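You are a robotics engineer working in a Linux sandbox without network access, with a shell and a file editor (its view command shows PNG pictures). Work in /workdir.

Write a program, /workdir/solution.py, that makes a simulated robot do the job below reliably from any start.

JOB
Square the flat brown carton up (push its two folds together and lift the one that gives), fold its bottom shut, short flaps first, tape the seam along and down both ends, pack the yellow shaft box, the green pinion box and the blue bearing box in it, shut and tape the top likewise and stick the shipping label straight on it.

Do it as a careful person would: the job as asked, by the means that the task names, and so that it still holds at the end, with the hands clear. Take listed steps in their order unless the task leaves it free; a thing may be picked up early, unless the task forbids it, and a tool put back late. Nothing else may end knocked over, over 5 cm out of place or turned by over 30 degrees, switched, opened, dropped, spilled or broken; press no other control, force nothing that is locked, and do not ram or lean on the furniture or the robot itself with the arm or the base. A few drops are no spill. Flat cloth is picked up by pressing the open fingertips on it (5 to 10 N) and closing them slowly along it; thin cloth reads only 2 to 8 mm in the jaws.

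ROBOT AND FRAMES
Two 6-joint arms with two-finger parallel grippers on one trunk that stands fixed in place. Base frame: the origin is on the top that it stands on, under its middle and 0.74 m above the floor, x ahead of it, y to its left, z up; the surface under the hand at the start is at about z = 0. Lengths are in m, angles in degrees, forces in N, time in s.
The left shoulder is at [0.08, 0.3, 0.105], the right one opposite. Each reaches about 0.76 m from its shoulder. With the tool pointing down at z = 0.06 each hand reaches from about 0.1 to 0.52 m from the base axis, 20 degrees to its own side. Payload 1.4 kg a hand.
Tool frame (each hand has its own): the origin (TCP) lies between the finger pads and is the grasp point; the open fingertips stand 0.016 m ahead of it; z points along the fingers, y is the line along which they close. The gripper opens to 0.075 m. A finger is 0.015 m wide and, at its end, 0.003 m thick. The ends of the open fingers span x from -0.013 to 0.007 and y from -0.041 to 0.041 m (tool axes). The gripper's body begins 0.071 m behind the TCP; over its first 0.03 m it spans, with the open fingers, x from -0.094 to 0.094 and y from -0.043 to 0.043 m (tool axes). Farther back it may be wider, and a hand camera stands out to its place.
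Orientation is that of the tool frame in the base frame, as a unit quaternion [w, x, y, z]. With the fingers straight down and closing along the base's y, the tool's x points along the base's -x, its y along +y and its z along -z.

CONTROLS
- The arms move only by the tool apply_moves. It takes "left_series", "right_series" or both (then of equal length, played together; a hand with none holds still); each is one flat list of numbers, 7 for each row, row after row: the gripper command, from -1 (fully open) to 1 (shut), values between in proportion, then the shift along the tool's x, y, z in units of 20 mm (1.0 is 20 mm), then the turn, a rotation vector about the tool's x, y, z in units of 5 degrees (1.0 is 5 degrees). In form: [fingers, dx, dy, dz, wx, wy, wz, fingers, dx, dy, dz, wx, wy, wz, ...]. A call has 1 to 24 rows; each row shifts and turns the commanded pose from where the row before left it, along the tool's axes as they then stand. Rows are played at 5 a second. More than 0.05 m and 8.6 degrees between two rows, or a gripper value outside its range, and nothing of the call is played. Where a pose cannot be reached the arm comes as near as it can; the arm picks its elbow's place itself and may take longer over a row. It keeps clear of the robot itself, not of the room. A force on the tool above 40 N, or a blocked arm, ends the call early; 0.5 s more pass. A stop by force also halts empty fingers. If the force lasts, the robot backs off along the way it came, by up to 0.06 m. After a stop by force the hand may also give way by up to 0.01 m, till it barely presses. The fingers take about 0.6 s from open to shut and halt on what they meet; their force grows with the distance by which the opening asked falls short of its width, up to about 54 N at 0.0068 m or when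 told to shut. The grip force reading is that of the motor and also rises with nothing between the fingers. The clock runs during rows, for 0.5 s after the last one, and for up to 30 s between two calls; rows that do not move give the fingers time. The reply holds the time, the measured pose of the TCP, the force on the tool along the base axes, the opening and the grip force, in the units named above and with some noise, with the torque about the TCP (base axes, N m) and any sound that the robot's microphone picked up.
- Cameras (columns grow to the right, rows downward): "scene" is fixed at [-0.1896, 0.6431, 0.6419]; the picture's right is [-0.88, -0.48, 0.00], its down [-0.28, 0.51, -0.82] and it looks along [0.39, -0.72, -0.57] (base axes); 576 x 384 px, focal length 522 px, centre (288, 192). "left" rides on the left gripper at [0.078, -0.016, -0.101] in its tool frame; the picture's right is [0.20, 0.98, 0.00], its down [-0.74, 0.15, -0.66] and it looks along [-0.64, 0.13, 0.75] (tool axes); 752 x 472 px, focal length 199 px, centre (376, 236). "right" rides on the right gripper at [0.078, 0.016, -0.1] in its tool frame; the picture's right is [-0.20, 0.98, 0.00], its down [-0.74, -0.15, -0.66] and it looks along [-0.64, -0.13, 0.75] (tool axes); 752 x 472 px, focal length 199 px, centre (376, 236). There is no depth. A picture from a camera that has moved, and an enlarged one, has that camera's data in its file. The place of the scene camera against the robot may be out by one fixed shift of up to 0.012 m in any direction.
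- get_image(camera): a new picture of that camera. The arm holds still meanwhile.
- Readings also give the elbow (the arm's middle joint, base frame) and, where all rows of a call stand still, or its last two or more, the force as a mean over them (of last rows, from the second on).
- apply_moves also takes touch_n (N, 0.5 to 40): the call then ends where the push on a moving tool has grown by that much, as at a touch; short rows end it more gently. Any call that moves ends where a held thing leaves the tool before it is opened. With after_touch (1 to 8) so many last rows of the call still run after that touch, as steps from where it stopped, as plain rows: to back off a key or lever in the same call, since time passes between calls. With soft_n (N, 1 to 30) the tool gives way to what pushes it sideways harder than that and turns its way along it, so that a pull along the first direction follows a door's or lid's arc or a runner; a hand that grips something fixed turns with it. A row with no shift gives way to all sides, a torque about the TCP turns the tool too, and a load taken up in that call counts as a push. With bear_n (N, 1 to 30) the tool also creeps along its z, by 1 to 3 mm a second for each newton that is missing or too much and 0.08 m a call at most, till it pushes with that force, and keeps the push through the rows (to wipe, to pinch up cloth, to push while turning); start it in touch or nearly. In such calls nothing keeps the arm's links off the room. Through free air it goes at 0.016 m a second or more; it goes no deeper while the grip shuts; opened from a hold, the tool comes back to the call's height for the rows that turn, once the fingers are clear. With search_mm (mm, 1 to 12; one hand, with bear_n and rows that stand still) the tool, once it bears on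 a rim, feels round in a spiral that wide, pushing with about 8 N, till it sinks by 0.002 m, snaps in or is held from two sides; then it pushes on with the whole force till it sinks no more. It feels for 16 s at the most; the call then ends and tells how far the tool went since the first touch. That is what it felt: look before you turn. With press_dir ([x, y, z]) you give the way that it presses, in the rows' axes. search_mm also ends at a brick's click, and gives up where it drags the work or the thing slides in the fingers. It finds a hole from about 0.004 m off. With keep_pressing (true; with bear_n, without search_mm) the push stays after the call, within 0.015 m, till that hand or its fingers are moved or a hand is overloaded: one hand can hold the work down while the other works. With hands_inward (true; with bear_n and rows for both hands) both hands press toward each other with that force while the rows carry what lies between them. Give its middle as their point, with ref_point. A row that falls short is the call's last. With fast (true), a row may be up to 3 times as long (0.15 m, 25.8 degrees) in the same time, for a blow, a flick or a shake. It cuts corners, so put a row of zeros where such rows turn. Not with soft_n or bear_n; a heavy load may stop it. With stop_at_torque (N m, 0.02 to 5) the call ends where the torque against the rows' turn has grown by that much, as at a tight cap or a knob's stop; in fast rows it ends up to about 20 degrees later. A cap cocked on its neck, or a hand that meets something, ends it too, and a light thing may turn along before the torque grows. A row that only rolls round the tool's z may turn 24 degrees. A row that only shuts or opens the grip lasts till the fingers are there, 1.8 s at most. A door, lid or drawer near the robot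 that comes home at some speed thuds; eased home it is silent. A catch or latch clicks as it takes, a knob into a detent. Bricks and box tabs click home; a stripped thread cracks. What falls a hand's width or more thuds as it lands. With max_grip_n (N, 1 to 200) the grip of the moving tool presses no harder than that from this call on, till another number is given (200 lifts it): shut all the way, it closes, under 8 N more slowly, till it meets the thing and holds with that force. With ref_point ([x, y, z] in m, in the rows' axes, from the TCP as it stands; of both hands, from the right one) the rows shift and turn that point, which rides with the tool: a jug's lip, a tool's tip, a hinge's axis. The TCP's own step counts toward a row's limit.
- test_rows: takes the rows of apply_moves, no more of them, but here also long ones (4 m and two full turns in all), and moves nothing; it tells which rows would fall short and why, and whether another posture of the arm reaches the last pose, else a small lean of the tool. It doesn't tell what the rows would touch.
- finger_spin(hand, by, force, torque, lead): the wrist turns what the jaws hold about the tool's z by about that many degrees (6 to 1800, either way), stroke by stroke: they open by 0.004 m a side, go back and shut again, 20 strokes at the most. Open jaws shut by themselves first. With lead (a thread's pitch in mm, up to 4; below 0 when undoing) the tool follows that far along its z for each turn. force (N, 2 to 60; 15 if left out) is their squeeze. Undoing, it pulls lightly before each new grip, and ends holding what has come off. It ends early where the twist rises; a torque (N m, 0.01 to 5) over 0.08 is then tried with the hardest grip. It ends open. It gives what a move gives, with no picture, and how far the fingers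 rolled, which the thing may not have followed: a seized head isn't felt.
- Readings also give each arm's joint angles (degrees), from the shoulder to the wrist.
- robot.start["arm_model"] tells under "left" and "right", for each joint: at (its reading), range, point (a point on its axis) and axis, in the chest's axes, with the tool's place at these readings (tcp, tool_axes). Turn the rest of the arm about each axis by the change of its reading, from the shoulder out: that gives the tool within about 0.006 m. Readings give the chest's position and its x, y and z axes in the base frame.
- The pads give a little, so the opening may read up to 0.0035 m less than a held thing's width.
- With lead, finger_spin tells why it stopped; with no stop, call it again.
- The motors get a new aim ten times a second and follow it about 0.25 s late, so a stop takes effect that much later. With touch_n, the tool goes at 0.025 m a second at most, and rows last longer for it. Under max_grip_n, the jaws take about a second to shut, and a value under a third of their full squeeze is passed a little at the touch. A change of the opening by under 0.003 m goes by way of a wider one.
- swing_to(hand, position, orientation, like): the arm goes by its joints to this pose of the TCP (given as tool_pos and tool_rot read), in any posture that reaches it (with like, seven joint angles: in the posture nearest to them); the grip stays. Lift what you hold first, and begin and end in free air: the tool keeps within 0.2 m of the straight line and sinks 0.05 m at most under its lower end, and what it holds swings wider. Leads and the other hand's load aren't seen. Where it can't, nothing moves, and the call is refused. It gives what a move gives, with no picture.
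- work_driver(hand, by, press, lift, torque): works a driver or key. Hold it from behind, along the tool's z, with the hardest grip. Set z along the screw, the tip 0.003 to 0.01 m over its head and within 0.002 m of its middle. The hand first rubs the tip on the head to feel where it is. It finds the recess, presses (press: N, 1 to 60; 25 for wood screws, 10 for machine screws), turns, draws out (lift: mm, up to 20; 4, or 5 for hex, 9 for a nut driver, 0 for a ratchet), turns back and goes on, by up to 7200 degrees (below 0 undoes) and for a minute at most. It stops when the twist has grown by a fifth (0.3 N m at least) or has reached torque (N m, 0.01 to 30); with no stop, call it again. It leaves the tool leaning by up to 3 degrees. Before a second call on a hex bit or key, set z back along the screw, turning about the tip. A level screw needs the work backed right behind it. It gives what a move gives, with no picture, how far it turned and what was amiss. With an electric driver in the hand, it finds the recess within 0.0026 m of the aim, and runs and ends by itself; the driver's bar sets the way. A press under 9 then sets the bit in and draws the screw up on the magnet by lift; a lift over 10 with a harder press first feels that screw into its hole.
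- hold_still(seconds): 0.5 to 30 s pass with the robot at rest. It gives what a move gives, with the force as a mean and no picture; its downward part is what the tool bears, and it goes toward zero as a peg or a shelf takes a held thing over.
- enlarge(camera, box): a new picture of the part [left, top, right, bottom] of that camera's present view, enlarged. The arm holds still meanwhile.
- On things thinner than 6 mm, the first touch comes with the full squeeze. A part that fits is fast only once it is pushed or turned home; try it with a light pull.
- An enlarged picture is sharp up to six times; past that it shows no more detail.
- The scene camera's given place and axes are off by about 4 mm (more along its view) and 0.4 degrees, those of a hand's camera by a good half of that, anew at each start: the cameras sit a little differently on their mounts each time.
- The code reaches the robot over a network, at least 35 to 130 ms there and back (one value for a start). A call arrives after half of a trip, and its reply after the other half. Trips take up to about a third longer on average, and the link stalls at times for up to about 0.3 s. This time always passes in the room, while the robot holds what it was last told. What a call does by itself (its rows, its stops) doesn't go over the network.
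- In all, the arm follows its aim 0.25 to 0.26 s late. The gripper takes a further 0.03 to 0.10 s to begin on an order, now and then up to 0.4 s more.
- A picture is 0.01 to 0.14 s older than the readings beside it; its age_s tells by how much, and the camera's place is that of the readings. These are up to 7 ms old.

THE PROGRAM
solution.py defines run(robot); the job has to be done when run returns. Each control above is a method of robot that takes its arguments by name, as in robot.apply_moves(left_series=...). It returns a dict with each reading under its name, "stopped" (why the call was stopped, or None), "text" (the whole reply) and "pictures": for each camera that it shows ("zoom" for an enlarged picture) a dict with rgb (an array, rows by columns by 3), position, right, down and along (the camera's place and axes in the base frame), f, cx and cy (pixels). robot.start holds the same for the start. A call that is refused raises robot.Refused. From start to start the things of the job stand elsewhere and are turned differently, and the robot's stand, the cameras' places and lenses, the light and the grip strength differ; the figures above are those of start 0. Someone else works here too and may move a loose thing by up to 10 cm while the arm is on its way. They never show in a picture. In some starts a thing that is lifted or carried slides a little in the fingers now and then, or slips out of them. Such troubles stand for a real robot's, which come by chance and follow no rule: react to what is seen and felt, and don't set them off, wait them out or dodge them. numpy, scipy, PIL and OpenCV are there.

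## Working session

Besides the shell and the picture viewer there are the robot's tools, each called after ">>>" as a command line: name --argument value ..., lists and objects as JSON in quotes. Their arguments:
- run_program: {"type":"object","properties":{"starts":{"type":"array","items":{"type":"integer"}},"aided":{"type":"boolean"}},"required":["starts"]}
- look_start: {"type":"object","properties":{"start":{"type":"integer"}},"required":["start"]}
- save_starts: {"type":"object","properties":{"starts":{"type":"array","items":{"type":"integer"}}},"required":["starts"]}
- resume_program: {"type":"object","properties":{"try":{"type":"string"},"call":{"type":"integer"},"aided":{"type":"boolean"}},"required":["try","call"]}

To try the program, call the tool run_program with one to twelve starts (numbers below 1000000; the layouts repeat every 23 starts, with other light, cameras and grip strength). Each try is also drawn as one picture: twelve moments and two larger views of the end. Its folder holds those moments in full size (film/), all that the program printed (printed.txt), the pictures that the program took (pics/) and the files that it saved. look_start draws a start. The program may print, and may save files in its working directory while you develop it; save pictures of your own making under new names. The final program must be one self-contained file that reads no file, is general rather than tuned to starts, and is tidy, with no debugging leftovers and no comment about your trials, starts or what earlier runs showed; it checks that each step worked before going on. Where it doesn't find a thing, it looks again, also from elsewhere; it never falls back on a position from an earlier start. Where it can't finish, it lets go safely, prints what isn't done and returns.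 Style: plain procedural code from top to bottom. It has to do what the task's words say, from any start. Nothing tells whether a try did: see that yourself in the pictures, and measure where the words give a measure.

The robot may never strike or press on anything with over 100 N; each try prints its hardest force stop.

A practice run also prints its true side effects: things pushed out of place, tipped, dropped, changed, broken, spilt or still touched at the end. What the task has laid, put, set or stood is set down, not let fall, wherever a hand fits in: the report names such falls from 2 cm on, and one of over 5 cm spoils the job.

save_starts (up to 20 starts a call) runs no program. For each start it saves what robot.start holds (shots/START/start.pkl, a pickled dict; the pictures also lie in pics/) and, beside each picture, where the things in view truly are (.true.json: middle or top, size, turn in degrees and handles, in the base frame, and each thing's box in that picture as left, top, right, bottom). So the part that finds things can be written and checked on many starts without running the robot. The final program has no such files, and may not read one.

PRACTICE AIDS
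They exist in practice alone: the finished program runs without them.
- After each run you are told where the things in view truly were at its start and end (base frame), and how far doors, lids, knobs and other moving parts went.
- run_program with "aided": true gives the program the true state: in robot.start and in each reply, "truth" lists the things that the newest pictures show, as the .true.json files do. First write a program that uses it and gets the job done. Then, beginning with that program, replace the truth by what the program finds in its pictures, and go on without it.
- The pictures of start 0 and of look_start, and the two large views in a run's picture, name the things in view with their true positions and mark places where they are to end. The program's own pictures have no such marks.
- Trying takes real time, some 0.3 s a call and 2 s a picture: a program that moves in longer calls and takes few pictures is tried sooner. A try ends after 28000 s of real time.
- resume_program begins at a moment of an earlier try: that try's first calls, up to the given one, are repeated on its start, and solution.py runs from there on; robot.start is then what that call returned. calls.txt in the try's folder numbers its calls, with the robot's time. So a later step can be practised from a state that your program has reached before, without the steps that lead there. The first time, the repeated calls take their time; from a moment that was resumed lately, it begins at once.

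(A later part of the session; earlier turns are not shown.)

```bash
cd /workdir && cat src/carton.py src/steps.py src/label.py
```

```text
# ---------------------------------------------------------------- handling the carton

CARTON = {"K": None, "corner": 2.0, "bottom": [0.0] * 4, "top": [0.0] * 4}
END = {"bottom": -1, "top": 1}


def carton_at(**changes):
    return carton_blocks(**{**CARTON, **changes})


def set_carton(**changes):
    CARTON.update(changes)
    WORLD["carton"] = carton_at()


def upper_end():
    return "top" if CARTON["K"][2, 2] > 0 else "bottom"


def on_table(K, height=0.0, **changes):
    lowest = min(T[2, 3] - np.abs(T[2, :3]) @ half for T, half in carton_at(K=K, **changes))
    return shifted(K, (height - lowest) * Z)


def facing(K, long):
    """Which of the two long or the two short walls is on each hand's side."""
    k = int(long)
    if (K @ carton_walls(90)[k][0])[1, 0] < 0:
        k += 2
    return {"left": k, "right": (k + 2) % 4}


def squeeze_plan(goal, lift):
    """Both hands' poses before, on and after two walls. To lift, the fingers stand steeply: only their ends have grip."""
    K = CARTON["K"]
    share = np.clip(np.arange(-2, 9) / 6, 0, 1)
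    path = np.array([K, K] + [on_table(blend(K, goal, s), lift) for s in share[2:-2]] + [goal, goal])
    tilts = np.linspace(-1, 1, 9) * (32 if lift else 72)
    toward, first, last = grid(np.arange(0, 360, 10), tilts, tilts)
    apart = np.outer([0.025] + [0] * 9 + [0.025], Z)
    holds = touching(apart, pointing(toward[:, None], first[:, None] + np.outer(last - first, share), 0), -Z, 0.06)
    room = np.array([0, 0.07, 0.036]) - 0.03 * np.abs(np.column_stack([0 * toward, cos(toward), sin(toward)]))
    handy = sum(T[2, :3] * max(0, 0.12 - T[2, 3]) + T[0, :3] * max(0, 0.3 - T[0, 3]) * (lift > 0) for T in (K, goal))
    options, outward = {}, {}
    for hand, k in facing(path[5], abs(path[5, 1, 1]) > abs(path[5, 1, 0])).items():
        wall = carton_walls(CARTON["corner"])[k][0]
        spots = pose(X * CARD / 2 + np.clip(handy @ wall[:3, :3], -room, room), frame(X, Y))
        options[hand], outward[hand] = path @ wall @ spots[:, None] @ holds, (path @ wall)[:, :3, 0]
    extra = (0.3 if lift else 0.8) * sin(toward) ** 4 + (first / 90) ** 4 + (last / 90) ** 4 + ((last - first) / 80) ** 2
    return best_pair(options, 0.06, [carton_at(K=T) + things("carton") for T in path], dict.fromkeys(SIDE, extra)), outward


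def carry(goal):
    """Take the carton between both hands and slide it to another pose, or lift it if it is to be tipped."""
    goal = on_table(goal)
    lift = 0.015 if goal[2, :3] @ CARTON["K"][2, :3] < 0.9 else 0.0
    tracks, outward = squeeze_plan(goal, lift)
    for hand in SIDE:
        GRIP[hand] = 0.06
        travel(hand, tracks[hand][0])
    carton_stayed()
    pressed = {hand: [pressing(hand, shifted(T, -0.004 * out), (at(T, TIP), -6 * out)) for T, out in zip(tracks[hand], outward[hand])]
               for hand in SIDE}
    move({hand: [tracks[hand][1], pressed[hand][1]] for hand in SIDE}, 0.06)
    sh("squeeze")  # DBG
    move({hand: pressed[hand][2:6] for hand in SIDE}, 0.06, 22)
    sh("half")  # DBG
    move({hand: pressed[hand][6:-1] for hand in SIDE}, 0.06, 22)
    sh("carried")  # DBG
    move({hand: tracks[hand][-2:] for hand in SIDE}, 0.06)
    set_carton(K=goal)


def level_pose(yaw):
    """The carton the same way up as it is, in the work place and with its length along a heading."""
    K = CARTON["K"]
    return pose(WORK, rot(Z, yaw + 180 * round((bearing(K[:3, 0]) - yaw) / 180)) @ rot(X, 0 if K[2, 2] > 0 else 180))


def bring(goal):
    """Carry the carton to a pose, until it is seen to stand there."""
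    for _ in range(4):
        before = CARTON["K"]
        distance, angle = gap(before, on_table(goal))
        if distance < 0.015 and angle < 6:
            return
        try:
            carry(goal)
        except NoRoom:
            carry(shifted(goal, 0.02 * X))
        see_carton((before, CARTON["corner"]))
        sh("brought", [])  # DBG
        if CARTON["K"][2, :3] @ goal[2, :3] < 0.9:
            break
    raise Trouble("the carton did not go where it should")


def turn_over(*poses):
    """Bring the carton to one pose after the other, from the one that has the same side up as it has now."""
    for K in poses[np.argmax([K[2, :3] @ CARTON["K"][2, :3] for K in poses]):]:
        bring(K)


def hinge_frame(end, k):
    """A flap's hinge: x outward, z along the open flap."""
    T, _, height = carton_walls(CARTON["corner"])[k]
    return CARTON["K"] @ T @ pose(END[end] * height / 2 * Z, rot(X, 0 if end == "top" else 180))


def flaps_at(angles):
    """The blocks to keep clear of when some of the upper flaps, given by number, stand at other angles."""
    end = upper_end()
    return carton_at(**{end: [angles.get(k, now) for k, now in enumerate(CARTON[end])]}) + things("carton")


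def flap_options(k, angles, aside=0.0):
    """Ways to bend an upper flap with shut fingers: poses before it and on it, their cost, and the forces needed."""
    askew, tilt, raising, roll = grid(np.arange(-90, 91, 10), np.arange(20, 61, 5), (0, 15), np.arange(-45, 46, 15))
    hinge = hinge_frame(upper_end(), k)
    F = hinge @ pose(aside * Y, rot(Y, -angles))
    F[0] = F[0] @ pose(0.025 * X)
    axes = pointing((bearing(-hinge[:3, 0]) + askew)[:, None], tilt[:, None] - np.outer(raising, angles / 135), roll[:, None])
    pushes = -np.interp(angles, (0, 30, 90), (1, 4, 4.5))[:, None] * F[:, :3, 0]
    return touching((F @ [CARD / 2, 0, 0.072, 1])[:, :3], axes, -F[:, :3, 0], 0.0), (askew / 100) ** 2 + (roll / 100) ** 2, pushes


def sweep(first, last, count=10):
    return np.array([first, *np.linspace(first, last, count)])


def approach(tracks):
    for hand, track in tracks.items():
        GRIP[hand] = 0.0
        travel(hand, track[0])


def bend(tracks, pushes, seconds):
    if move({hand: [pressing(hand, T, (at(T, TIP), push)) for T, push in zip(track, pushes[hand])][1:] for hand, track in tracks.items()}, 0.08):
        raise Trouble("a hand met something at the flaps")
    pause(seconds)
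    sh("bent")  # DBG


def crease_short_flaps():
    """Bend both in so far that they spring back to level.

    Over the packed boxes the far one can't go that far. It is held down until a long flap leans over it."""
    taper, packer = STATE["taper"], STATE["packer"]
    flaps, side = facing(CARTON["K"], False), facing(CARTON["K"], True)[packer]
    packed = upper_end() == "top"
    angles = {taper: sweep(0, 133 if packed else 148), packer: sweep(0, 148)}
    options, extra, pushes = {}, {}, {}
    for hand in SIDE:
        options[hand], extra[hand], pushes[hand] = flap_options(flaps[hand], angles[hand], 0.025 * SIDE[taper] * packed)
    if packed:
        extra[taper] = extra[taper] + awkwardness(taper, options[taper][:, -1:], 0.0, [flaps_at({side: 50, flaps[taper]: 140})])
    tracks = best_pair(options, 0.0, [flaps_at({flaps[taper]: a, flaps[packer]: b}) for a, b in zip(angles[taper], angles[packer])], extra)
    approach(tracks)
    carton_stayed()
    bend(tracks, pushes, 4)
    if packed:
        low = tracks[taper][-1]
        move({packer: tracks[packer][-2:3:-1], taper: [pressing(taper, low, (at(low, TIP), -9 * Z))] * 6}, 0.12)
        set_carton(top=[{flaps[taper]: 133, flaps[packer]: 88}.get(k, 0) for k in range(4)])
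        sh("held")  # DBG
        ways, cost, push = flap_options(side, sweep(0, 50, 4))
        track = best_option(packer, ways, 0.0, [flaps_at({side: a}) for a in sweep(0, 50, 4)], [body_now(taper)] * 5, cost)
        approach({packer: track})
        bend({packer: track}, {packer: push}, 3)
        go(packer, track[-2:0:-1])
        tracks = {taper: np.array([*tracks[taper], low])}
    move({hand: track[-2:3:-1] for hand, track in tracks.items()}, 0.12)
    sh("free")  # DBG
    set_carton(**{upper_end(): [28 * (packed and k == side) if k % 2 else 88 for k in range(4)]})


def crease_long_flaps():
    """Bend both down flat; they spring back half way."""
    flaps = facing(CARTON["K"], True)
    angles = {hand: sweep(min(CARTON[upper_end()][k], 25), 90, 7) for hand, k in flaps.items()}
    options, extra, pushes = {}, {}, {}
    for hand in SIDE:
        options[hand], extra[hand], pushes[hand] = flap_options(flaps[hand], angles[hand])
    tracks = best_pair(options, 0.0, [flaps_at({flaps["left"]: a, flaps["right"]: b}) for a, b in zip(angles["left"], angles["right"])], extra)
    approach(tracks)
    carton_stayed()
    bend(tracks, pushes, 4)
    move({hand: track[-2:1:-1] for hand, track in tracks.items()}, 0.12)
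    sh("free")  # DBG
    set_carton(**{upper_end(): [88, 50, 88, 50]})


# ---------------------------------------------------------------- the small boxes

def box_holds(name, tilts):
    """The tool's poses from above, in a box's frame, that take it across its width, and the cost of each."""
    length, _, height = BOXES[name]
    turn, tilt, along = grid(range(0, 360, 180 if length > 0.07 else 90), tilts, np.linspace(-0.056, 0.056, 5) if length > 0.07 and len(tilts) > 1 else 0)
    level = np.maximum(0.005 + np.abs(tilt) / 9000, height - 0.024) - height / 2
    return placing(np.outer(along, X) + np.outer(level, Z), pointing(turn, tilt, 0)), np.abs(tilt) / 150 + 300 * along ** 2


def box_balls(name, held):
    length, width, height = BOXES[name]
    ends = np.array([length - height, 0, 0]) / 2
    rows = [string_of(-ends + y * Y, ends + y * Y, 0.55 * height, 3) for y in ((height - width) / 2, (width - height) / 2)]
    return carried(held, np.vstack(rows))


def choose_hold(name, places, tilts):
    """How to hold a box, and at which of some places it can then be set down."""
    hand, (holds, cost) = STATE["packer"], box_holds(name, tilts)
    starts, ends = PLACE[name] @ holds, np.array(places)[:, None] @ holds
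    cost = cost + awkwardness(hand, np.stack([starts, shifted(starts, 0.04 * Z)], 1), GRIP[hand], [things(name)] * 2)
    cost = cost + awkwardness(hand, ends.reshape(-1, 1, 4, 4), BOXES[name][1], [things(name)]).reshape(len(places), -1)
    for k in np.argsort(cost.min(0)):
        print("   pick", name, k, cost[:, k].min().round(2)) if cost[:, k].min() < 6 else 0  # DBG
        if cost[:, k].min() < 6 and allowed(hand, [raised(hand, starts[k], 0.06), starts[k]]):
            return holds[k], places[cost[:, k].argmin()]
    raise NoRoom(f"the hand can't get at the {name}")


def pick_box(name, places, tilts):
    """Take a box so that it can be set down at one of the places. Returns that place and the tool's pose on the box."""
    hand, (length, width, _) = STATE["packer"], BOXES[name]
    GRIP[hand] = min(0.075, width + 0.03)
    for _ in range(4):
        held, place = choose_hold(name, places, tilts)
        planned = PLACE[name] @ held
        travel(hand, raised(hand, planned, 0.06))
        if still_there(name, hand):
            break
    else:
        raise Trouble(f"the {name} can't be made out")
    alike = PLACE[name] @ pose(R=rot(Z, range(0, 360, 180 if length > 0.07 else 90)))
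    hold = min(alike @ held, key=lambda T: gap(T, planned)[1])
    go(hand, [shifted(hold, 0.035 * Z), hold], 0.08)
    jaws(hand, 0.0, max_grip_n=30)
    if abs(opening(hand) - width) > 0.008:
        raise Slipped(f"the {name} is not in the fingers")
    carrying(hand, box_balls(name, inv(held)))
    STATE["picked"] = name, hold @ inv(held), held
    del WORLD[name]
    go(hand, raised(hand, hold, 0.06))
    return place, held


def lost(name, hand):
    """Open the hand that has missed or lost a thing, and find that again."""
    below = tool(hand)[:3, 3] * (1, 1, 0)
    carrying(hand)
    set_aim(hand, tool(hand))
    jaws(hand, 0.075)
    if AIM[hand][2, 3] < 0.07:
        go(hand, raised(hand, AIM[hand], 0.06))
    search(name, hand, below)


def set_box_down(name, place, held, over=0.05, slide=np.zeros(3)):
    """Come straight down from a height, slide the last bit and let go."""
    hand, end = STATE["packer"], place @ held
    way = [raised(hand, shifted(end, -slide), height) for height in np.linspace(over, 0.012, 1 + int(over / 0.03))]
    travel(hand, way[0])
    if over > HEIGHT:
        carton_stayed()
    if go(hand, way[1:], 0.1) and tool(hand)[2, 3] > end[2, 3] + 0.02:
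        go(hand, way[0])
        raise Trouble(f"the {name} met something on its way down")
    sh("low", [hand])  # DBG
    go(hand, shifted(end, -0.002 * Z), 0.04)
    jaws(hand, BOXES[name][1] + 0.01)
    carrying(hand)
    put(name, place)
    go(hand, way[::-1])


def move_box(name, places, tilts, *descent):
    """Carry a box to one of the places."""
    hand = STATE["packer"]
    for _ in range(4):
        try:
            set_box_down(name, *pick_box(name, places, tilts), *descent)
            print("   set", name, PLACE[name][:3, 3].round(3), {k: v for k, v in truth().get(name, {}).items() if k in ("centre", "yaw", "tilt")})  # DBG
            return
        except Slipped:
            lost(name, hand)
    raise Trouble(f"the {name} could not be moved")


# For each box: its place along and across the carton, the fingers' tilt, and how far it slides along the floor.
PACKING = ((0.035, 0.046, 13, 0.018), (0.085, -0.03, 34, 0.03), (0.018, -0.03, 13, 0.0))


def outline(T, size):
    x, y = grid(np.linspace(-0.5, 0.5, 7) * size[0], np.linspace(-0.5, 0.5, 3) * size[1])
    return carried(T, np.column_stack([x, y, 0 * x, 0 * x]))


def set_aside(name):
    """Move a box to a free spot in front of the packing arm."""
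    side, size = SIDE[STATE["packer"]], BOXES[name]
    yaws = (0, 180) if size[0] > 0.07 else (0, 90, 180, 270)
    spots = [flat_pose(x, side * y, yaw, size[2] / 2) for x, y, yaw in zip(*grid((0.24, 0.26, 0.3, 0.33), (0.22, 0.295, 0.33, 0.37), yaws))]
    spots = [T for T in spots if (inv(STATE["edge"]) @ T)[0, 3] < -0.04 and (size[0] < 0.07 or 0.25 < T[0, 3] < 0.27)]
    room = np.array([min(0.025, off_blocks(outline(T, size), things(name))) + 0.1 * side * T[1, 3] for T in spots])
    move_box(name, [T for T, r in zip(spots, room) if r > room.max() - 0.002], (0, 15, -15, 30, -30))


def clear_the_middle():
    for name in BOXES:
        if np.min(SIDE[STATE["packer"]] * outline(PLACE[name], BOXES[name])[:, 1]) < 0.255:
            set_aside(name)


def floor_frame():
    """On the floor of the upright carton, x along it and away from the packing arm."""
    K = CARTON["K"]
    away = bearing(K[:3, 3] - arm_base(STATE["packer"]))
    return flat_pose(K[0, 3], K[1, 3], away + wrap(bearing(K[:3, 0]) - away, 180), 2 * CARD)


def is_packed(name):
    return np.all(np.abs(at(inv(floor_frame()), PLACE[name][:3, 3]))[:2] < (LENGTH / 2, WIDTH / 2))


def look_inside():
    """Make sure that each box shows in the carton."""
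    hand, floor = STATE["packer"], floor_frame()
    picture = look(hand, at(floor, 0.36 * Z), floor[:3, 3])
    inside = sampled(picture, at(floor, np.stack(np.meshgrid(np.arange(-0.115, 0.115, 0.002), np.arange(-0.08, 0.08, 0.002), 0.025), -1)[:, :, 0]))
    for name, (length, width, _) in BOXES.items():
        share = np.count_nonzero(inside["colours"] & LOOKS[name][1][0][1]) * 0.002 ** 2 / (length * width)
        print("   inside", name, round(share, 2))  # DBG
        if share < 0.1:
            search(name, hand, floor[:3, 3])
            if not is_packed(name):
                STATE["packed"].remove(name)
                raise Trouble(f"the {name} is not in the carton")
            del WORLD[name]


def pack():
    """The long box goes along one wall and the two small ones along the other; the hand leans off the wall."""
    side = SIDE[STATE["taper"]]
    bring(level_pose(SEAM_HEADING))
    for name, (x, y, tilt, slide) in zip(BOXES, PACKING):
        if name in STATE["packed"]:
            continue
        floor = floor_frame()
        place = floor @ pose((x, side * y, BOXES[name][2] / 2 + 0.004), rot(X, 10 * side * np.sign(y)))
        how = place @ pose(R=rot(Z, range(0, 360, 180 if BOXES[name][0] > 0.07 else 90))), [tilt], 0.21, slide * floor[:3, 0]
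        try:
            move_box(name, *how)
        except NoRoom:
            set_aside(name)
            move_box(name, *how)
        STATE["packed"].add(name)
        del WORLD[name]
    look_inside()


# ---------------------------------------------------------------- squaring the carton up

WORK, SEAM_HEADING = np.array([0.25, 0.0, 0.0]), 25.0


def lying_frame():
    """On the table under the wall that the carton lies on, x toward the fold that rises."""
    x, y, _ = carton_at()[1][0][:3, 3]
    return flat_pose(x, y, bearing(CARTON["K"][:3, 0]))


def draw_to_middle():
    """Slide the flat carton under two fingertips to where both hands reach its folds."""
    goal = pose(WORK, rot(Z, 90 * SIDE[STATE["taper"]])) @ pose(-0.005 * X)
    for _ in range(5):
        C = lying_frame()
        if gap(C, goal)[0] < 0.02 and gap(C, goal)[1] < 4:
            return
        path = np.array([blend(C, goal, s) for s in np.linspace(0, 1, 5)])
        options, extra = {}, {}
        for hand, spots in ((STATE["taper"], (0.11, 0.15, 0.19)), (STATE["packer"], (-0.09, -0.06))):
            x, y, toward, tilt, roll = grid(spots, (-0.03, 0.03), np.arange(0, 360, 30), (10, 25, 40), (-60, 0, 60))
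            options[hand] = path @ placing(np.column_stack([x, y, 0 * x + 0.013]), pointing(toward, tilt, roll))[:, None]
            extra[hand], GRIP[hand] = tilt / 200 - np.abs(x), 0.0
        tracks = best_pair(options, 0.0, [things("carton")] * 5, extra)
        for hand in SIDE:
            travel(hand, shifted(tracks[hand][0], 0.04 * Z))
        carton_stayed()
        for hand in SIDE:
            tracks[hand] = shifted(tracks[hand], feel(hand, tracks[hand][0], -Z))
        ways = {hand: unit(track[-1, :3, 3] - track[0, :3, 3]) for hand, track in tracks.items()}
        move({hand: [pressing(hand, T, (at(T, TIP), -6 * Z + 3 * ways[hand] * (k > 0))) for k, T in enumerate(track)]
              for hand, track in tracks.items()}, 0.06)
        sh("dragged")  # DBG
        move({hand: [track[-1], shifted(track[-1], 0.05 * Z)] for hand, track in tracks.items()})
        before = CARTON["K"]
        set_carton(K=goal @ inv(C) @ before)
        see_carton((blend(before, CARTON["K"], 0.6), 2))
    raise Trouble("the flat carton does not slide")


def sheared(corner):
    """The lying carton's pose at another corner angle."""
    return CARTON["K"] @ carton_walls(CARTON["corner"])[1][0] @ inv(carton_walls(corner)[1][0])


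def push_folds_together(seconds):
    """Stop one fold with a hand, push the other one up and over, and hold the corners bent past square for a while."""
    pusher, stopper = STATE["taper"], STATE["packer"]
    C, corner = lying_frame(), CARTON["corner"]
    along, flat = C[:3, 0], corner < 15
    angles = np.array([2, 5, 10, 20, 32, 45, 60, 75, 90, 105, 118, 130])
    angles = angles if flat else np.array([corner - 10, corner - 5, *angles[angles > corner]])
    radius = WIDTH + (0.002 if flat else -0.008)
    folds = at(C, np.column_stack([LENGTH / 2 + radius * cos(angles), 0 * angles, CARD + radius * sin(angles)]))
    ways = unit(at(C, (-LENGTH / 2, 0, 0)) - folds)
    pushes = np.interp(angles, *(((2, 5, 10, 60, 90, 135), (5, 7, 10, 10, 7, 5)) if flat else ((corner, 135), (0, 5))))[:, None] * ways
    askew, tilt, lean, roll = grid((-10, 0, 10), np.arange(-10, 31, 5), np.arange(-30, 31, 10), (-90, 90))
    axes = rot(along, lean) @ pointing(bearing(-along) + askew, tilt, roll)
    options = placing((folds + 0.003 * along)[:, None], axes, TIP - 0.003 * Z)
    extra = [((tilt - np.interp(a, (10, 75), (25, 0))) / (6 + a / 4)) ** 2 + (lean / (10 + a)) ** 2 + (askew / 30) ** 2 for a in angles]
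    track = options[range(len(angles)), best_track(pusher, shifted(options, 0.01 * (Z + along)), 0.0, [things("carton")] * len(angles), extra)]
    stops = placing(at(C, (-0.133, 0, 0.002)), pointing(bearing(along) + 5 * SIDE[stopper], [22, 40], 90 * SIDE[stopper]))

    beside = shifted(track[0], 0.012 * along)
    approach({stopper: [shifted(stops[0], 0.04 * Z - 0.01 * along)], pusher: [shifted(beside, 0.04 * flat * Z)]})
    carton_stayed()
    stops = shifted(stops, feel(stopper, stops[0], -Z) - 0.004 * Z)
    go(stopper, stops[0])
    if flat:
        track = shifted(track, feel(pusher, beside, -Z, 0.006, 0.024) + 0.006 * Z)
        track = shifted(track, feel(pusher, track[0], -along, 0.012, 0.04))
    else:
        track[2:] = shifted(track[2:], -0.012 * along)
    pressed = np.array([pressing(pusher, T, (at(T, TIP), push)) for T, push in zip(track, pushes)])
    sh("in")  # DBG
    for k in range(len(angles) - 4):  # DBG
        go(pusher, pressed[k], 0.06); sh(str(angles[k]), [pusher]) if flat and 2 < k < 8 else 0  # DBG
    if 0: go(pusher, pressed[:-4], 0.06)
    move({pusher: pressed[-4], stopper: stops[1]}, 0.07)
    go(pusher, pressed[-3:], 0.1)
    pause(seconds)
    sh("136")  # DBG
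    go(pusher, shifted(tool(pusher), np.outer((0, 0.04, 0.11), along) + np.outer((0, 0.04, 0.08), Z)), 0.06)
    nudge(stopper, 0.05 * Z - 0.04 * along)
    others = [(sheared(angle), angle) for angle in (2, 50)]
    set_carton(K=shifted(sheared(85), -0.01 * along), corner=85)
    see_carton(*others)
    sh("rest", [])  # DBG


def lying_pose():
    return pose(WORK, rot(Z, 90 * SIDE[STATE["taper"]]) @ rot(X, -90))


def square_up():
    """The card springs back, but less each time that it is bent."""
    for _ in range(8):
        if CARTON["corner"] > 86:
            return
        if CARTON["corner"] < 15:
            draw_to_middle()
        elif gap(on_table(lying_pose()), sheared(90))[0] > 0.04 or gap(lying_pose(), CARTON["K"])[1] > 10:
            bring(lying_pose())
        push_folds_together(np.clip(0.6 * (84 - CARTON["corner"]), 0.5, 7))
    raise Trouble("the carton does not stay square")


# ---------------------------------------------------------------- the label

PINCH, BESIDE_SEAM = np.array([-0.037, -0.003, 0.0]), -0.045


def laying_way():
    """Poses of the label's pinched end: down on to the flap with the free end first, then back off it."""
    places = ((-0.029, 0.08), (-0.029, 0.055), (-0.034, 0.043), (-0.041, 0.028), (-0.045, 0.01), (-0.055, 0.015), (-0.085, 0.024))
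    return seam_frame() @ pose([(x, BESIDE_SEAM, z) for x, z in places], rot(Y, 27))


def take_label():
    """Pinch the end that stands out from the feeder. Returns the tool's pose against that end."""
    hand = STATE["taper"]
    GRIP[hand] = 0.03
    search(LABEL, hand, PLACE[LABEL][:3, 3])
    askew, slope, side = grid(np.arange(-55, 56, 5), np.arange(15, 46, 6), (1, -1))
    holds = placing(np.zeros(3), frame(heading(askew), np.outer(side, Z)))
    pinches = PLACE[LABEL] @ pose(PINCH, rot(Y, slope)) @ holds
    extra = awkwardness(hand, laying_way()[::2] @ holds[:, None], 0.01, [things()] * 4) + (askew / 90) ** 2 + (slope / 50) ** 4
    before, T = best_option(hand, np.stack([pinches @ pose(-0.035 * Z), pinches], 1), 0.03, [things(LABEL)] * 2, None, extra)
    held = holds[np.argmin(np.abs(pinches - T).sum((1, 2)))]
    k = np.argmin(np.abs(pinches - T).sum((1, 2))); print("   pinch", askew[k], slope[k], side[k], extra[k].round(2))  # DBG
    travel(hand, before)
    take(hand); scene_near(T[:3, 3], 0.3)  # DBG
    go(hand, T, 0.04)
    jaws(hand, 0.0, max_grip_n=200)
    out = -PLACE[LABEL][:3, 0]
    go(hand, [raised(hand, shifted(T, d * out), height) for d, height in ((0.02, 0.02), (0.03, 0.04), (0.04, 0.08))], 0.03)
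    carrying(hand, carried(inv(held), np.vstack([string_of((0, y, 0), (0.08, y, -0.015), 0.012, 4) for y in (-0.028, 0.028)])))
    take(hand); scene_near(T[:3, 3], 0.3); lab("lifted")  # DBG
    return held


def press_label(x, y):
    """Press the free hand's fingertips on a place of the top. Returns the way back."""
    hand = STATE["packer"]
    toward, tilt = grid(np.arange(70, 111, 10), np.arange(10, 41, 5))
    options = seam_frame() @ touching(np.array([x, y, 0]), pointing(toward, tilt, 0), -Z, 0.03)
    high, low = best_option(hand, np.stack([shifted(options, 0.03 * Z), options], 1), 0.03, [things()] * 2, [body_now(OTHER[hand])] * 2)
    GRIP[hand] = 0.03
    travel(hand, high)
    go(hand, [low, pressing(hand, low, (at(low, TIP), -8 * Z))], 0.05)
    pause(1)
    lab("pressed")  # DBG
    return [low, high]


def check_label():
    """Make sure that the whole label lies on the top, square with the carton."""
    S = seam_frame()
    picture = look(STATE["packer"], at(S, (0, -0.06, 0.2)), at(S, (0, BESIDE_SEAM, 0)))
    x, y = np.meshgrid(np.arange(-0.11, 0.11, 0.001), np.arange(-0.085, 0.07, 0.001))
    top = sampled(picture, at(S, np.stack([x, y, 0 * x], -1)))
    paper = cv2.morphologyEx(np.uint8(top["colours"] & BROWN == 0) & top["seen"], cv2.MORPH_OPEN, np.ones((15, 15)))
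    _, size, angle = cv2.minAreaRect(cv2.findNonZero(paper)) if paper.any() else (0, (0, 0), 0)
    print("   label seen", np.round(_), np.round(size), round(wrap(angle, 90), 1), paper.sum())  # DBG


def stick_label():
    """Lay its free end on a flap, lower the rest, and press it on with the other hand before letting go."""
    hand, presser = STATE["taper"], STATE["packer"]
    way = laying_way() @ take_label()
    travel(hand, way[0])
    take(hand); scene_near(seam_frame()[:3, 3], 0.35); lab("above")  # DBG
    go(hand, way[1:5], 0.03)
    carrying(hand)
    back = press_label(0.018, BESIDE_SEAM)
    jaws(hand, 0.01)
    go(hand, way[5:], 0.03)
    travel(hand, rest_pose(hand))
    go(presser, back, 0.05)
    for aside in (-0.02, 0.02):
        go(presser, press_label(-0.018, BESIDE_SEAM + aside), 0.05)
    see_carton()
    lab("end")  # DBG
    check_label()
```

```bash
cd /workdir && cat src/pictures.py src/calibrate.py src/fit.py src/see.py
```

```text
# ---------------------------------------------------------------- pictures

CAMERA_ERROR = {camera: pose() for camera in ("left", "right", "scene")}


def given_pose(picture):
    R = np.column_stack([picture["right"], picture["down"], picture["along"]])
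    return pose(picture["position"], Rotation.from_matrix(R).as_matrix())


def camera_pose(picture):
    """Where the camera truly was, as far as that is known by now."""
    camera, T = picture["camera"], given_pose(picture)
    if camera in SIDE:
        T = as_true(camera, T @ inv(EYE[camera])) @ EYE[camera]
    return T @ CAMERA_ERROR[camera]


def project(picture, points):
    p = at(inv(picture["pose"]), points)
    return p[..., :2] / np.maximum(p[..., 2:], 1e-3) * picture["f"] + (picture["cx"] - 0.5, picture["cy"] - 0.5)


def rays(picture, pixels):
    xy = (np.asarray(pixels, float) - (picture["cx"] - 0.5, picture["cy"] - 0.5)) / picture["f"]
    return np.concatenate([xy, np.ones_like(xy[..., :1])], -1) @ picture["pose"][:3, :3].T


def on_level(picture, pixels, height):
    d, eye = rays(picture, pixels), picture["pose"][:3, 3]
    return eye + d * ((height - eye[2]) / np.minimum(d[..., 2:], -1e-3))


def covered(picture, balls):
    """The pixels on which some balls show."""
    mask = np.zeros(picture["rgb"].shape[:2], np.uint8)
    balls = balls[at(inv(picture["pose"]), balls[:, :3])[:, 2] > 1.2 * balls[:, 3]]
    rims = frame(balls[:, :3] - picture["pose"][:3, 3], picture["pose"][:3, 1]) @ heading(np.arange(0, 360, 30)).T
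    for ball, rim in zip(balls, rims):
        cv2.fillConvexPoly(mask, np.int32(np.clip(project(picture, ball[:3] + ball[3] * rim.T), -9000, 9000)), 1)
    return mask > 0


def take(camera, box=None):
    """A new picture, with the camera's true pose and the pixels that the robot itself may hide."""
    robot = STATE["robot"]
    if camera in SIDE and not STATE["still"]:
        pause(0.5)
    if box is None:
        reply = robot.get_image(camera=camera)
    else:
        reply = robot.enlarge(camera=camera, box=[int(round(v)) for v in box])
    if "truth" in reply: STATE["truth"] = reply["truth"]; SEEN.update(truth())  # DBG
    return prepared(dict(reply["pictures"][camera if box is None else "zoom"], camera=camera))


def prepared(picture):
    camera = picture["camera"]
    picture["pose"] = camera_pose(picture)
    parts = [body_now(hand) + (0, 0, 0, 0.005 if hand == camera else 0.012) for hand in SIDE]
    picture["robot"] = covered(picture, np.vstack(parts + [foot_balls(hand) for hand in SIDE] + [MAST]))
    return picture


def scene_near(place, size):
    """The scene camera's picture, enlarged round a place."""
    whole = STATE["scene"]
    centre = np.array([whole["cx"], whole["cy"]])
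    half = centre * min(1.0, size / 2 * whole["f"] / whole["cy"] / np.linalg.norm(whole["pose"][:3, 3] - place))
    middle = np.clip(project(whole, place), half, 2 * centre - half)
    return take("scene", [*(middle - half), *(middle + half)])


def overview():
    """Pictures of the work place from both hands at rest."""
    for hand in SIDE:
        travel(hand, rest_pose(hand))
    return [take(hand) for hand in SIDE]


def look(hand, eye, target):
    """Take a hand's camera near a place and picture a target from there, clear of the fingers."""
    toward, tilt, roll, k = grid(np.arange(0, 360, 20), np.arange(0, 91, 15), np.arange(-120, 121, 30), range(5))
    easy = arm_base(hand) + 0.2 * heading(bearing(target - arm_base(hand))) + 0.22 * Z
    eyes = eye + np.outer((0, 0.15, 0.35, 0.6, 1), easy - eye)[k]
    options = placing(eyes, pointing(toward, tilt, roll), EYE[hand][:3, 3])
    seen = np.einsum("nji,nj->ni", (options @ EYE[hand])[:, :3, :3], unit(target - eyes))
    extra = 6 * (1 - seen @ unit((0, -0.42, 1))) + 0.3 * k
    travel(hand, best_option(hand, options[extra < 2, None], GRIP[hand], [things()], [body_now(OTHER[hand])], extra[extra < 2])[0])
    return take(hand)


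# ---------------------------------------------------------------- finding the arms' own errors
# The motors read a few degrees off. Marks in the room that show in two pictures from one hand
# tell how its camera has truly moved, and thereby these errors.

JOINT_DOUBT = np.array([0.25, 0.25, 0.25, 3.0, 1.3, 1.6])


def landmarks(picture):
    """Directions and descriptors of marks, found where the wide picture is redrawn true to angles."""
    u, v = np.meshgrid(np.arange(-420, 420) / 700, np.arange(-340, 340) / 700)
    depth = np.maximum(1 - u * u - v * v, 0.01) / 2 / picture["f"]
    columns, rows = np.float32(u / depth + picture["cx"] - 0.5), np.float32(v / depth + picture["cy"] - 0.5)
    grey = cv2.remap(cv2.cvtColor(picture["rgb"], cv2.COLOR_RGB2GRAY), columns, rows, cv2.INTER_CUBIC)
    usable = cv2.erode(cv2.remap(np.uint8(~picture["robot"]), columns, rows, cv2.INTER_NEAREST), np.ones((9, 9)))
    points, descriptors = cv2.SIFT_create(1500, contrastThreshold=0.015).detectAndCompute(grey, usable)
    uv = (np.reshape([p.pt for p in points], (-1, 2)) - (420.25, 340.25)) / 700
    return unit(np.column_stack([2 * uv, 1 - np.sum(uv ** 2, 1)])), np.float32(unit(np.sqrt(descriptors))) if points else None


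def shared_marks(pictures):
    """For marks that show in two pictures: the numbers of these, and the directions in either."""
    marks, found = [landmarks(p) for p in pictures], []
    for i, j in zip(*np.triu_indices(len(pictures), 1)):
        if min(len(marks[i][0]), len(marks[j][0])) > 20:
            unlike = 1 - marks[i][1] @ marks[j][1].T
            partner, (best, second) = unlike.argmin(1), np.partition(unlike, 1, axis=1)[:, :2].T
            sure = np.flatnonzero((best < np.minimum(0.05, 0.55 * second)) & (unlike.argmin(0)[partner] == range(len(partner))))
            found += [(i, j, marks[i][0][k], marks[j][0][partner[k]]) for k in sure if len(sure) >= 20]
    if len(found) < 300:
        raise Trouble("the hand cameras see too little of the room")
    return [np.array(column) for column in zip(*found)]


def set_errors(hand, errors):
    """The motors' zero is such that the tool's place is read rightly in the posture in which the robot starts."""
    JOINT_ERROR[hand], BASE_ERROR[hand] = errors, np.zeros(3)
    BASE_ERROR[hand] = HOME[hand][:3, 3] - as_true(hand, HOME[hand])[:3, 3]
    AIM[hand] = as_true(hand, TOLD[hand])


def solve_errors(pictures):
    """Find the errors with which the two rays to each mark meet."""
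    i, j, first, second = shared_marks(pictures)

    def misses(x):
        for hand, part in zip(SIDE, x.reshape(2, -1)):
            set_errors(hand, part[:6] * JOINT_DOUBT)
            CAMERA_ERROR[hand] = pose(0.002 * part[6:9], turned_by(0.004 * part[9:]))
        eyes = np.array([camera_pose(p) for p in pictures])
        across = unit(eyes[i, :3, 3] - eyes[j, :3, 3])
        a, b = np.einsum("nij,nj->ni", eyes[i, :3, :3], first), np.einsum("nij,nj->ni", eyes[j, :3, :3], second)
        return np.sum(np.cross(a, b) * across, 1) / np.sqrt(2.001 - np.sum(a * across, 1) ** 2 - np.sum(b * across, 1) ** 2)

    x = np.zeros(24)
    for scale in (0.04, 0.025, 0.015, 0.008, 0.004, 0.003, 0.002, 0.002):
        now = misses(x)
        weights = 0.3 / scale / (1 + (now / scale) ** 2)
        slopes = np.array([(misses(x + 0.01 * e) - now) * 100 * weights for e in np.eye(24)])
        x = x - np.linalg.solve(slopes @ slopes.T + np.eye(24), slopes @ (weights * now) + x)
    print("   calibration", len(i), np.mean(np.abs(misses(x)) < 0.003).round(2), *[JOINT_ERROR[h].round(1) for h in SIDE])  # DBG
    if np.mean(np.abs(misses(x)) < 0.003) < 0.35:
        raise Trouble("the pictures of the room don't agree")


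def look_round():
    """Picture the room and the table from high postures of both arms, and learn the arms' errors from that."""
    postures = [(10, -20, 85, 85, 0, 0), (55, -20, 85, 85, 0, 0), (65, -20, 80, 65, 0, 80), (25, -20, 80, 65, 0, 80),
                (10, -20, 85, 80, 40, 0), (10, -20, 85, 80, -40, 0), (-35, -20, 85, 85, 0, 0), (-35, -20, 80, 60, 0, 0),
                (-20, -20, 80, 65, 0, -80), (25, -20, 80, 65, 0, -80), rest_pose("left")]
    pictures = []
    for hand in SIDE:
        for q in postures:
            travel(hand, mirrored(hand, q))
            pictures.append(take(hand))
    solve_errors(pictures)
    return [dict(p, pose=camera_pose(p)) for p in pictures]


# ---------------------------------------------------------------- matching shapes to pictures
# A shape is a list of convex parts, each with its colour; they are painted one over the other.

BROWN, ORANGE, YELLOW, GREEN, BLUE, RED, WHITE, DARK = (1 << k for k in range(8))
# For each colour: its range of hues, and its least strength where it is darker and where it is lighter than the table.
HUES = {BROWN: (-67, -45, 0.23, 0.23), ORANGE: (-70, -45, 0.66, 0.66), YELLOW: (-98, -72, 0.55, 0.12),
        GREEN: (-162, -122, 0.33, 0.12), BLUE: (100, 145, 0.33, 0.45), RED: (-28, 8, 0.45, 0.3)}
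TINT = {}       # for each camera: how it shows the grey table


def pixel_grid(shape):
    return np.stack(np.meshgrid(np.arange(shape[1]), np.arange(shape[0])), -1)


def learn_tints(pictures):
    samples = {camera: [] for camera in CAMERA_ERROR}
    for p in pictures:
        rgb, spot = p["rgb"] + 1.0, on_level(p, pixel_grid(p["rgb"].shape), 0)
        table = np.all(np.abs(spot - 0.17 * X) < (0.17, 0.38, 0.01), -1) & ~p["robot"] & (rgb.min(-1) > np.maximum(50, 0.68 * rgb.max(-1)))
        samples[p["camera"]].append(rgb[table] / rgb[table][:, 1:2])
    TINT.update({camera: np.median(np.vstack(found), 0) for camera, found in samples.items()})


def colours(picture, rgb, seen):
    """For each pixel the sum of the colours that it may be called."""
    rgb = (cv2.GaussianBlur(np.float32(rgb), (0, 0), 0.7) + 1) / np.float32(TINT[picture["camera"]])
    u, v = np.log(rgb[..., 0] / rgb[..., 1]), np.log(rgb[..., 2] / rgb[..., 1])
    hue, strength, light = np.degrees(np.arctan2(v, u)), np.hypot(u, v), rgb.max(-1)
    grey = seen & (strength < 0.2)
    level = np.percentile(light[grey], 60) if grey.any() else 128
    masks = {colour: (hue > low) & (hue < high) & (strength > np.interp(light / level, (0.9, 1.2), least)) & (light > 25)
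             for colour, (low, high, *least) in HUES.items()}
    masks.update({WHITE: grey & (light > min(1.2 * level, 245)), DARK: (strength < 0.3) & (light < 0.62 * level)})
    return np.uint8(sum(colour * (mask & seen) for colour, mask in masks.items()))


def sampled(picture, points):
    """What a picture shows at a grid of places: the picture's part, where it shows any, and the colours."""
    uv = np.float32(np.clip(project(picture, points), -9, 9000))
    seen = cv2.remap(np.uint8(~picture["robot"]), uv, None, cv2.INTER_NEAREST) > 0
    rgb = cv2.remap(picture["rgb"], uv, None, cv2.INTER_LINEAR, borderMode=cv2.BORDER_REPLICATE)
    return {"rgb": rgb, "seen": np.uint8(255 * seen), "colours": colours(picture, rgb, seen)}


def view_of(picture, middle, radius, size=260):
    """The picture as if the camera had looked straight at a place."""
    eye = picture["pose"][:3, 3]
    f = size / 2 / np.tan(np.arcsin(min(0.8, radius / np.linalg.norm(middle - eye))))
    view = {"pose": pose(eye, frame(middle - eye, picture["pose"][:3, 1])), "f": f, "cx": size / 2, "cy": size / 2}
    return {**view, **sampled(picture, eye + rays(view, pixel_grid((size, size)))), "sharp": min(1.0, picture["f"] / f)}


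def hulls(view, shape):
    pixels = np.int32(16 * project(view, np.vstack([points for points, _ in shape])).clip(-2000, 2000))
    return [cv2.convexHull(corners) for corners in np.split(pixels, np.cumsum([len(points) for points, _ in shape])[:-1])]


def painted(view, shape):
    canvas = np.zeros_like(view["seen"])
    for hull, (_, colour) in zip(hulls(view, shape), shape):
        cv2.fillConvexPoly(canvas, hull, colour, shift=4)
    return canvas


def edges(view):
    """Above 0 where a view shows an edge and below 0 where it is even."""
    blur = 0.6 + 0.6 / view["sharp"]
    light = cv2.GaussianBlur(np.log(np.float32(view["rgb"]) + 20), (0, 0), blur)
    step = np.hypot(*np.gradient(light, axis=(0, 1))).max(-1) * blur
    return (np.tanh(step / 0.09) - 0.45) * (view["seen"] > 0)


def along_edges(view, shape):
    canvas = np.zeros_like(view["seen"])
    for hull in hulls(view, shape):
        cv2.fillConvexPoly(canvas, hull, 0, shift=4)
        cv2.polylines(canvas, [hull], True, 1, shift=4)
    return view["sharp"] * view["edges"][canvas > 0].sum()


def tally(views, shape):
    """How many of a shape's pixels show its colour, how many show anything, and how many it has."""
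    canvases = [painted(view, shape) for view in views]
    return sum(view["sharp"] * np.array([cv2.countNonZero(part) for part in (canvas & view["colours"], canvas & view["seen"], canvas)])
               for view, canvas in zip(views, canvases))


def score(views, shape):
    return tally(views, shape) @ (2, -1, 0)


def likeness(views, shape, colour):
    """From 0 to 1: how well a shape covers what the views show of a colour, and nothing else."""
    right, seen, whole = tally(views, shape)
    left_over = sum(view["sharp"] * np.count_nonzero((view["colours"] & colour) * (painted(view, shape) == 0)) for view in views)
    return right / max(seen + 0.7 * left_over, 0.25 * whole, 1)


def climb(merit, guesses, spread, rounds=14):
    """The values near the best of some guesses that have the most merit."""
    random, spread = np.random.default_rng(0), np.diag(np.asarray(spread, float))
    best = np.asarray(max(guesses, key=merit), float)
    for _ in range(rounds):
        steps = random.normal(size=(4 + 3 * len(best), len(best))) @ spread.T
        steps = np.vstack([steps, -steps, 0 * best])
        good = steps[np.argsort([-merit(best + step) for step in steps])[:len(steps) // 5]]
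        best = best + good.mean(0)
        spread = np.linalg.cholesky(0.35 * spread @ spread.T + 0.65 * good.T @ good / len(good))
    return best


def moved(T, change):
    """A pose shifted along the table and turned on the spot."""
    return pose(T[:3, 3] + (change[0], change[1], 0), rot(Z, change[2]) @ T[:3, :3])


def placed(T, shape):
    return [(at(T, points), colour) for points, colour in shape]


def cuboid(middle, size):
    return middle + np.column_stack(grid(*[(-0.5, 0.5)] * 3)) * size


def cylinder(middle, radius, low, high):
    return np.vstack([middle + radius * heading(np.arange(0, 360, 20)) + z * Z for z in (low, high)])


# ---------------------------------------------------------------- finding the loose things

BOXES = {"yellow shaft box": (0.165, 0.036, 0.034), "green pinion box": (0.054, 0.054, 0.03), "blue bearing box": (0.052, 0.052, 0.02)}
GUN, LABEL = "tape gun", "shipping label"
LABEL_SIZE, FEEDER_HEIGHT = np.array([0.1, 0.076, 0.0]), 0.075      # the label's x points on to its feeder

# For each thing: the height of its frame over the table, and its shape. The first part is the one to look out for.
LOOKS = {name: (size[2] / 2, [(cuboid(0, size), colour), (cuboid(0.5 * Z, (1, 1, 0)) * size, colour), (cuboid((0, -0.29, 0.5), (1, 0.42, 0)) * size, 0)])
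         for (name, size), colour in zip(BOXES.items(), (YELLOW, GREEN, BLUE))}
LOOKS[GUN] = GUN_LEVEL, [(cylinder(ROLL_MIDDLE, HUB, 0.024, 0.026), RED),
                         (cuboid((HANDLE_ROOT + HANDLE_END) / 2, (0.1335, 0.022, 0.028)), RED),
                         (cylinder(0, ROLLER, -0.024, 0.024), ORANGE), (cylinder(0, ROLLER, 0.024, 0.026), 0),
                         (cylinder(ROLL_MIDDLE, ROLL, -0.024, 0.024), ORANGE), (cylinder(ROLL_MIDDLE, HUB, 0.024, 0.026), RED)]
LOOKS[LABEL] = FEEDER_HEIGHT, [(cuboid((0.037, 0, -0.0385), (0.11, 0.12, 0.073)), DARK), (cuboid(0, LABEL_SIZE), WHITE)]
PLACE = {}


def put(name, T):
    points = np.vstack([points for points, _ in LOOKS[name][1]])
    PLACE[name], WORLD[name] = T, [block(T @ pose((points.min(0) + points.max(0)) / 2), np.ptp(points, axis=0))]


def likely_spots(colour, height, width, pictures, near, within):
    """Places where the pictures agree best that they show a patch of a colour."""
    steps = np.arange(-within, within, 0.005)
    spots = np.stack(np.meshgrid(near[0] + steps, near[1] + steps, height), -1)[:, :, 0]
    maps = [sampled(p, spots) for p in pictures]
    share = sum((m["colours"] & colour) > 0 for m in maps) / (0.5 + sum(m["seen"] > 0 for m in maps))
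    reach = np.min([np.linalg.norm(spots - arm_base(hand), axis=-1) for hand in SIDE], 0)
    share = cv2.GaussianBlur(share, (0, 0), width / 0.015) * (reach < 0.62)
    for _ in range(3):
        if share.max() > 0.08:
            spot = spots.reshape(-1, 3)[share.argmax()]
            share = share * (np.linalg.norm(spots - spot, axis=-1) > max(0.07, width))
            yield spot


def match(name, pictures, spot):
    """The pose near a spot at which a thing fits the pictures best, and how well it does."""
    level, shape = LOOKS[name]
    key, colour, extent = shape[0][0].mean(0), shape[0][1], np.ptp(shape[0][0], axis=0)
    radius = 0.03 + extent[0] / 2 + max(np.linalg.norm(points - key, axis=1).max() for points, _ in shape)
    views = [view_of(p, spot, radius) for p in pictures]
    views = sorted(views, key=lambda view: -view["sharp"] * np.count_nonzero(view["colours"][80:180, 80:180] & colour))[:5]
    # Glare tells nothing of the colour under it.
    views = [dict(view, edges=edges(view), seen=view["seen"] * ((view["colours"] != WHITE) | (name == LABEL))) for view in views]

    def lying(change):
        return moved(pose((*spot[:2], level)), change) @ pose(-key * (1, 1, 0))

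    def merit(change):
        there = placed(lying(change), shape)
        return score(views, there) + 12 * sum(along_edges(view, there) for view in views)

    rough = []
    for quarter, along in zip(*grid(range(0, 360, 90), np.linspace(-0.25, 0.25, 3) * extent[0] if extent[0] > 0.15 else 0)):
        more, aside, yaw = grid((-0.015, 0, 0.015), (-0.015, 0, 0.015), quarter + np.arange(0, 90, 10))
        guesses = (along + more)[:, None] * heading(yaw) + aside[:, None] * heading(yaw + 90) + np.outer(yaw, Z)
        rough.append(climb(merit, guesses, (0.008, 0.008, 5), 4))
    if name in PLACE:
        rough.append(np.array([*(at(PLACE[name], key) - spot)[:2], bearing(PLACE[name][:3, 0])]))
    T = lying(max((climb(merit, [guess], (0.005, 0.005, 3), 10) for guess in rough[-1:] + sorted(rough, key=merit)[-3:]), key=merit))
    return T, likeness(views, placed(T, shape), colour * (colour != DARK))


def spot_in(name, pictures, near, within):
    """Look for a thing in some pictures, and note its place if it is there."""
    found, best = None, 0.45
    level, ((points, colour), *_) = LOOKS[name]
    for spot in likely_spots(colour, level + points[:, 2].mean(), np.ptp(points[:, 1]), pictures, near, within):
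        T, alike = match(name, pictures, spot)
        dbg_thing(name, T, alike, pictures)  # DBG
        if alike > best:
            found, best = T, alike
        if best > 0.65:
            break
    if found is not None:
        put(name, found)
    return found is not None


def search(name, hand, near):
    """Look for a thing round a place, from one side after the other."""
    inward = bearing(arm_base(hand) - near)
    for around, within in ((0, 0.2), (70, 0.25), (-70, 0.3), (180, 0.35)):
        pictures = [look(hand, near * (1, 1, 0) + 0.12 * heading(inward + around) + 0.3 * Z, near), scene_near(near, 2 * within)]
        if spot_in(name, pictures[:1], near, within) or spot_in(name, pictures[1:], near, within):
            return
    raise Trouble(f"the {name} is nowhere to be seen")


def still_there(name, hand):
    """Look at a thing from where the hand is, else from elsewhere. Tells whether it has kept its place."""
    before = PLACE[name]
    near = at(before, LOOKS[name][1][0][0].mean(0))
    if spot_in(name, [take(hand)], near, 0.12):
        return gap(PLACE[name], before)[0] < 0.02
    search(name, hand, near)
    return False


def table_edge(pictures):
    """A frame on the table's far edge, x outward: the line in the table's plane along which the pictures agree on an edge."""
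    x, y = np.meshgrid(np.arange(0, 1, 0.004), np.arange(-0.6, 0.6, 0.01))
    steps, counts = 0, 0.5
    for p in pictures:
        strip = sampled(p, np.stack([x, y, 0 * x], -1))
        seen = cv2.erode(strip["seen"], np.ones((5, 5))) > 0
        step = np.abs(np.gradient(cv2.GaussianBlur(np.log(strip["rgb"] + 20.0), (0, 0), 1), axis=1)).max(-1)
        steps, counts = steps + np.minimum(step, 0.06) * seen, counts + seen

    def agreement(line):
        columns = np.int32((line[0] - y[:, 0] * sin(line[1]) / cos(line[1])) / 0.004)
        return np.median((steps / counts)[range(len(y)), columns])

    ahead, yaw = max(zip(*grid(np.arange(0.26, 0.7, 0.004), range(-20, 21))), key=agreement)
    print("   edge", round(ahead, 3), yaw, round(agreement((ahead, yaw)), 3))  # DBG
    return flat_pose(ahead, 0, yaw)


def survey():
    """Learn the errors of the arms and the cameras, and where everything is."""
    WORLD["behind"] = [block(pose((-0.3, 0, 0.13)), (0.42, 2, 0.27))]
    pictures = look_round()
    mark("calibrated")  # DBG
    STATE["scene"] = take("scene")
    learn_tints(pictures + [STATE["scene"]])
    STATE["edge"] = table_edge(pictures)
    if not spot_in(GUN, pictures, np.zeros(3), 0.9):
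        raise Trouble("the tape gun is nowhere to be seen")
    STATE["taper"] = "left" if PLACE[GUN][1, 3] > 0 else "right"
    STATE["packer"] = OTHER[STATE["taper"]]
    for name, hand, near in [(LABEL, STATE["taper"], PLACE[GUN][:3, 3])] + [(name, STATE["packer"], 0.2 * X) for name in BOXES]:
        if not spot_in(name, pictures, near, 0.4):
            search(name, hand, near)
    find_flat_carton(pictures)


# ---------------------------------------------------------------- finding the carton

def carton_shape(**changes):
    return [(at(T, cuboid(0, 2 * half)), BROWN) for T, half in carton_at(**changes)]


def carton_views(pictures, middle, radius):
    """Views of a place, less what the other things may hide."""
    views = [view_of(p, middle, radius) for p in pictures]
    for view in views:
        free = painted(view, [(at(T, cuboid(0, 2 * half + 0.008)), 1) for T, half in things("carton", "behind")]) == 0
        view.update(seen=view["seen"] * free, colours=view["colours"] * free)
    return views


def match_carton(views, reach, K, corner):
    """The pose and the corner angle, near those given, at which the carton's outline fits best, and how well it does."""
    loose = not any(CARTON["bottom"][k] > 60 for k in (0, 2))

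    def state(change):
        angle = np.clip(corner + change[3], *((2, 135) if loose else (87, 92)))
        return {"K": on_table(moved(K, change), corner=angle), "corner": angle}

    def merit(change):
        return score(views, carton_shape(**state(change)))

    guesses = np.random.default_rng(0).uniform(-1, 1, (int(3000 * reach), 4)) * (reach, reach, 600 * reach, 400 * reach)
    found = state(climb(merit, [np.zeros(4), *guesses], (0.012, 0.012, 5, 5)))
    return likeness(views, carton_shape(**found), BROWN), found


def see_flaps(views):
    """Correct the angles of the upper flaps where the outline clearly speaks against them."""
    end = upper_end()
    for k in range(4):
        options = [[a if i == k else b for i, b in enumerate(CARTON[end])] for a in (CARTON[end][k], 0, 25, 50, 90)]
        merits = np.array([score(views, carton_shape(**{end: angles})) for angles in options])
        print("      flap", k, CARTON[end][k], (100 * merits / merits[0] - 100).round(1)) if merits.max() > 1.003 * merits[0] else 0  # DBG
        if merits.max() > 1.01 * merits[0]:
            set_carton(**{end: options[merits.argmax()]})


def carton_outline():
    """Where the fixed camera shows card, and where it could, at and next to the carton."""
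    view, = carton_views([take("scene")], CARTON["K"][:3, 3], 0.32)
    near = cv2.dilate(painted(view, carton_shape()), np.ones((25, 25))) > 0
    return view["colours"] & BROWN > 0, near & (cv2.erode(view["seen"], np.ones((7, 7))) > 0)


def carton_stayed():
    """Make sure that the fixed camera shows the carton as it did when that was last looked at."""
    (before, seen_before), (now, seen_now) = STATE["outline"], carton_outline()
    changed = cv2.erode(np.uint8((before ^ now) & seen_before & seen_now), np.ones((3, 3)))
    share = changed.sum() / (1000 + np.count_nonzero((before | now) & seen_before & seen_now))
    print(f"   stayed {share:.3f}", np.count_nonzero((before | now) & seen_before & seen_now)) if share > 0.004 else 0  # DBG
    if share > 0.04:
        raise Trouble("the carton has been moved")


def see_carton(*others):
    """Look where the carton is: about as it should be, or else at one of some other poses, each with its corner angle."""
    for reach in (0.02, 0.15):
        pictures = overview()
        views = carton_views(pictures, CARTON["K"][:3, 3], 0.27 + reach / 2)
        alike, found = max((match_carton(views, reach, *guess) for guess in ((CARTON["K"], CARTON["corner"]), *others)), key=lambda fit: fit[0])
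        dbg_carton(alike, found)  # DBG
        if alike > (0.87 if reach < 0.1 else 0.75):
            set_carton(**found)
            if abs(CARTON["K"][2, 2]) > 0.9:
                see_flaps(views)
            STATE["outline"] = carton_outline()
            return pictures
    raise Trouble("the carton can't be made out")


def slots_show(pictures, K):
    """How much darker it is where the slots between the upper flaps of a flat carton would be."""
    x, z = np.meshgrid(np.linspace(-0.055, -0.015, 41), [s * v for s in (1, -1) for v in np.linspace(0.065, 0.125, 10)])
    depths = [0.0]
    for p in pictures:
        strip = sampled(p, at(K, np.stack([x, 0 * x - 0.006, z], -1)))
        rows = strip["rgb"][strip["seen"].all(1)][..., 0] + 1.0
        depths += list(1 - rows.min(1) / np.median(rows, 1))
    return np.mean(depths)


def find_flat_carton(pictures):
    """Find it by its outline. The fold that rises is the one farther from the slots."""
    for spot in likely_spots(BROWN, 0.01, 0.25, pictures, 0.2 * X, 0.7):
        views = sorted(carton_views(pictures, spot, 0.32), key=lambda view: -np.count_nonzero(view["colours"] & BROWN))[:8]
        set_carton(K=pose(spot, rot(X, -90)))
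        rough = max((moved(CARTON["K"], (0, 0, yaw)) for yaw in range(0, 180, 10)), key=lambda K: score(views, carton_shape(K=K)))
        alike, found = match_carton(views, 0.04, rough, 2)
        dbg_carton(alike, found); print("   slots", [slots_show(pictures, moved(found["K"], (0, 0, a))).round(2) for a in (0, 180)])  # DBG
        if alike > 0.7:
            set_carton(K=max((moved(found["K"], (0, 0, yaw)) for yaw in (0, 180)), key=lambda K: slots_show(pictures, K)))
            STATE["outline"] = carton_outline()
            return
    raise Trouble("the flat carton is nowhere to be seen")
```

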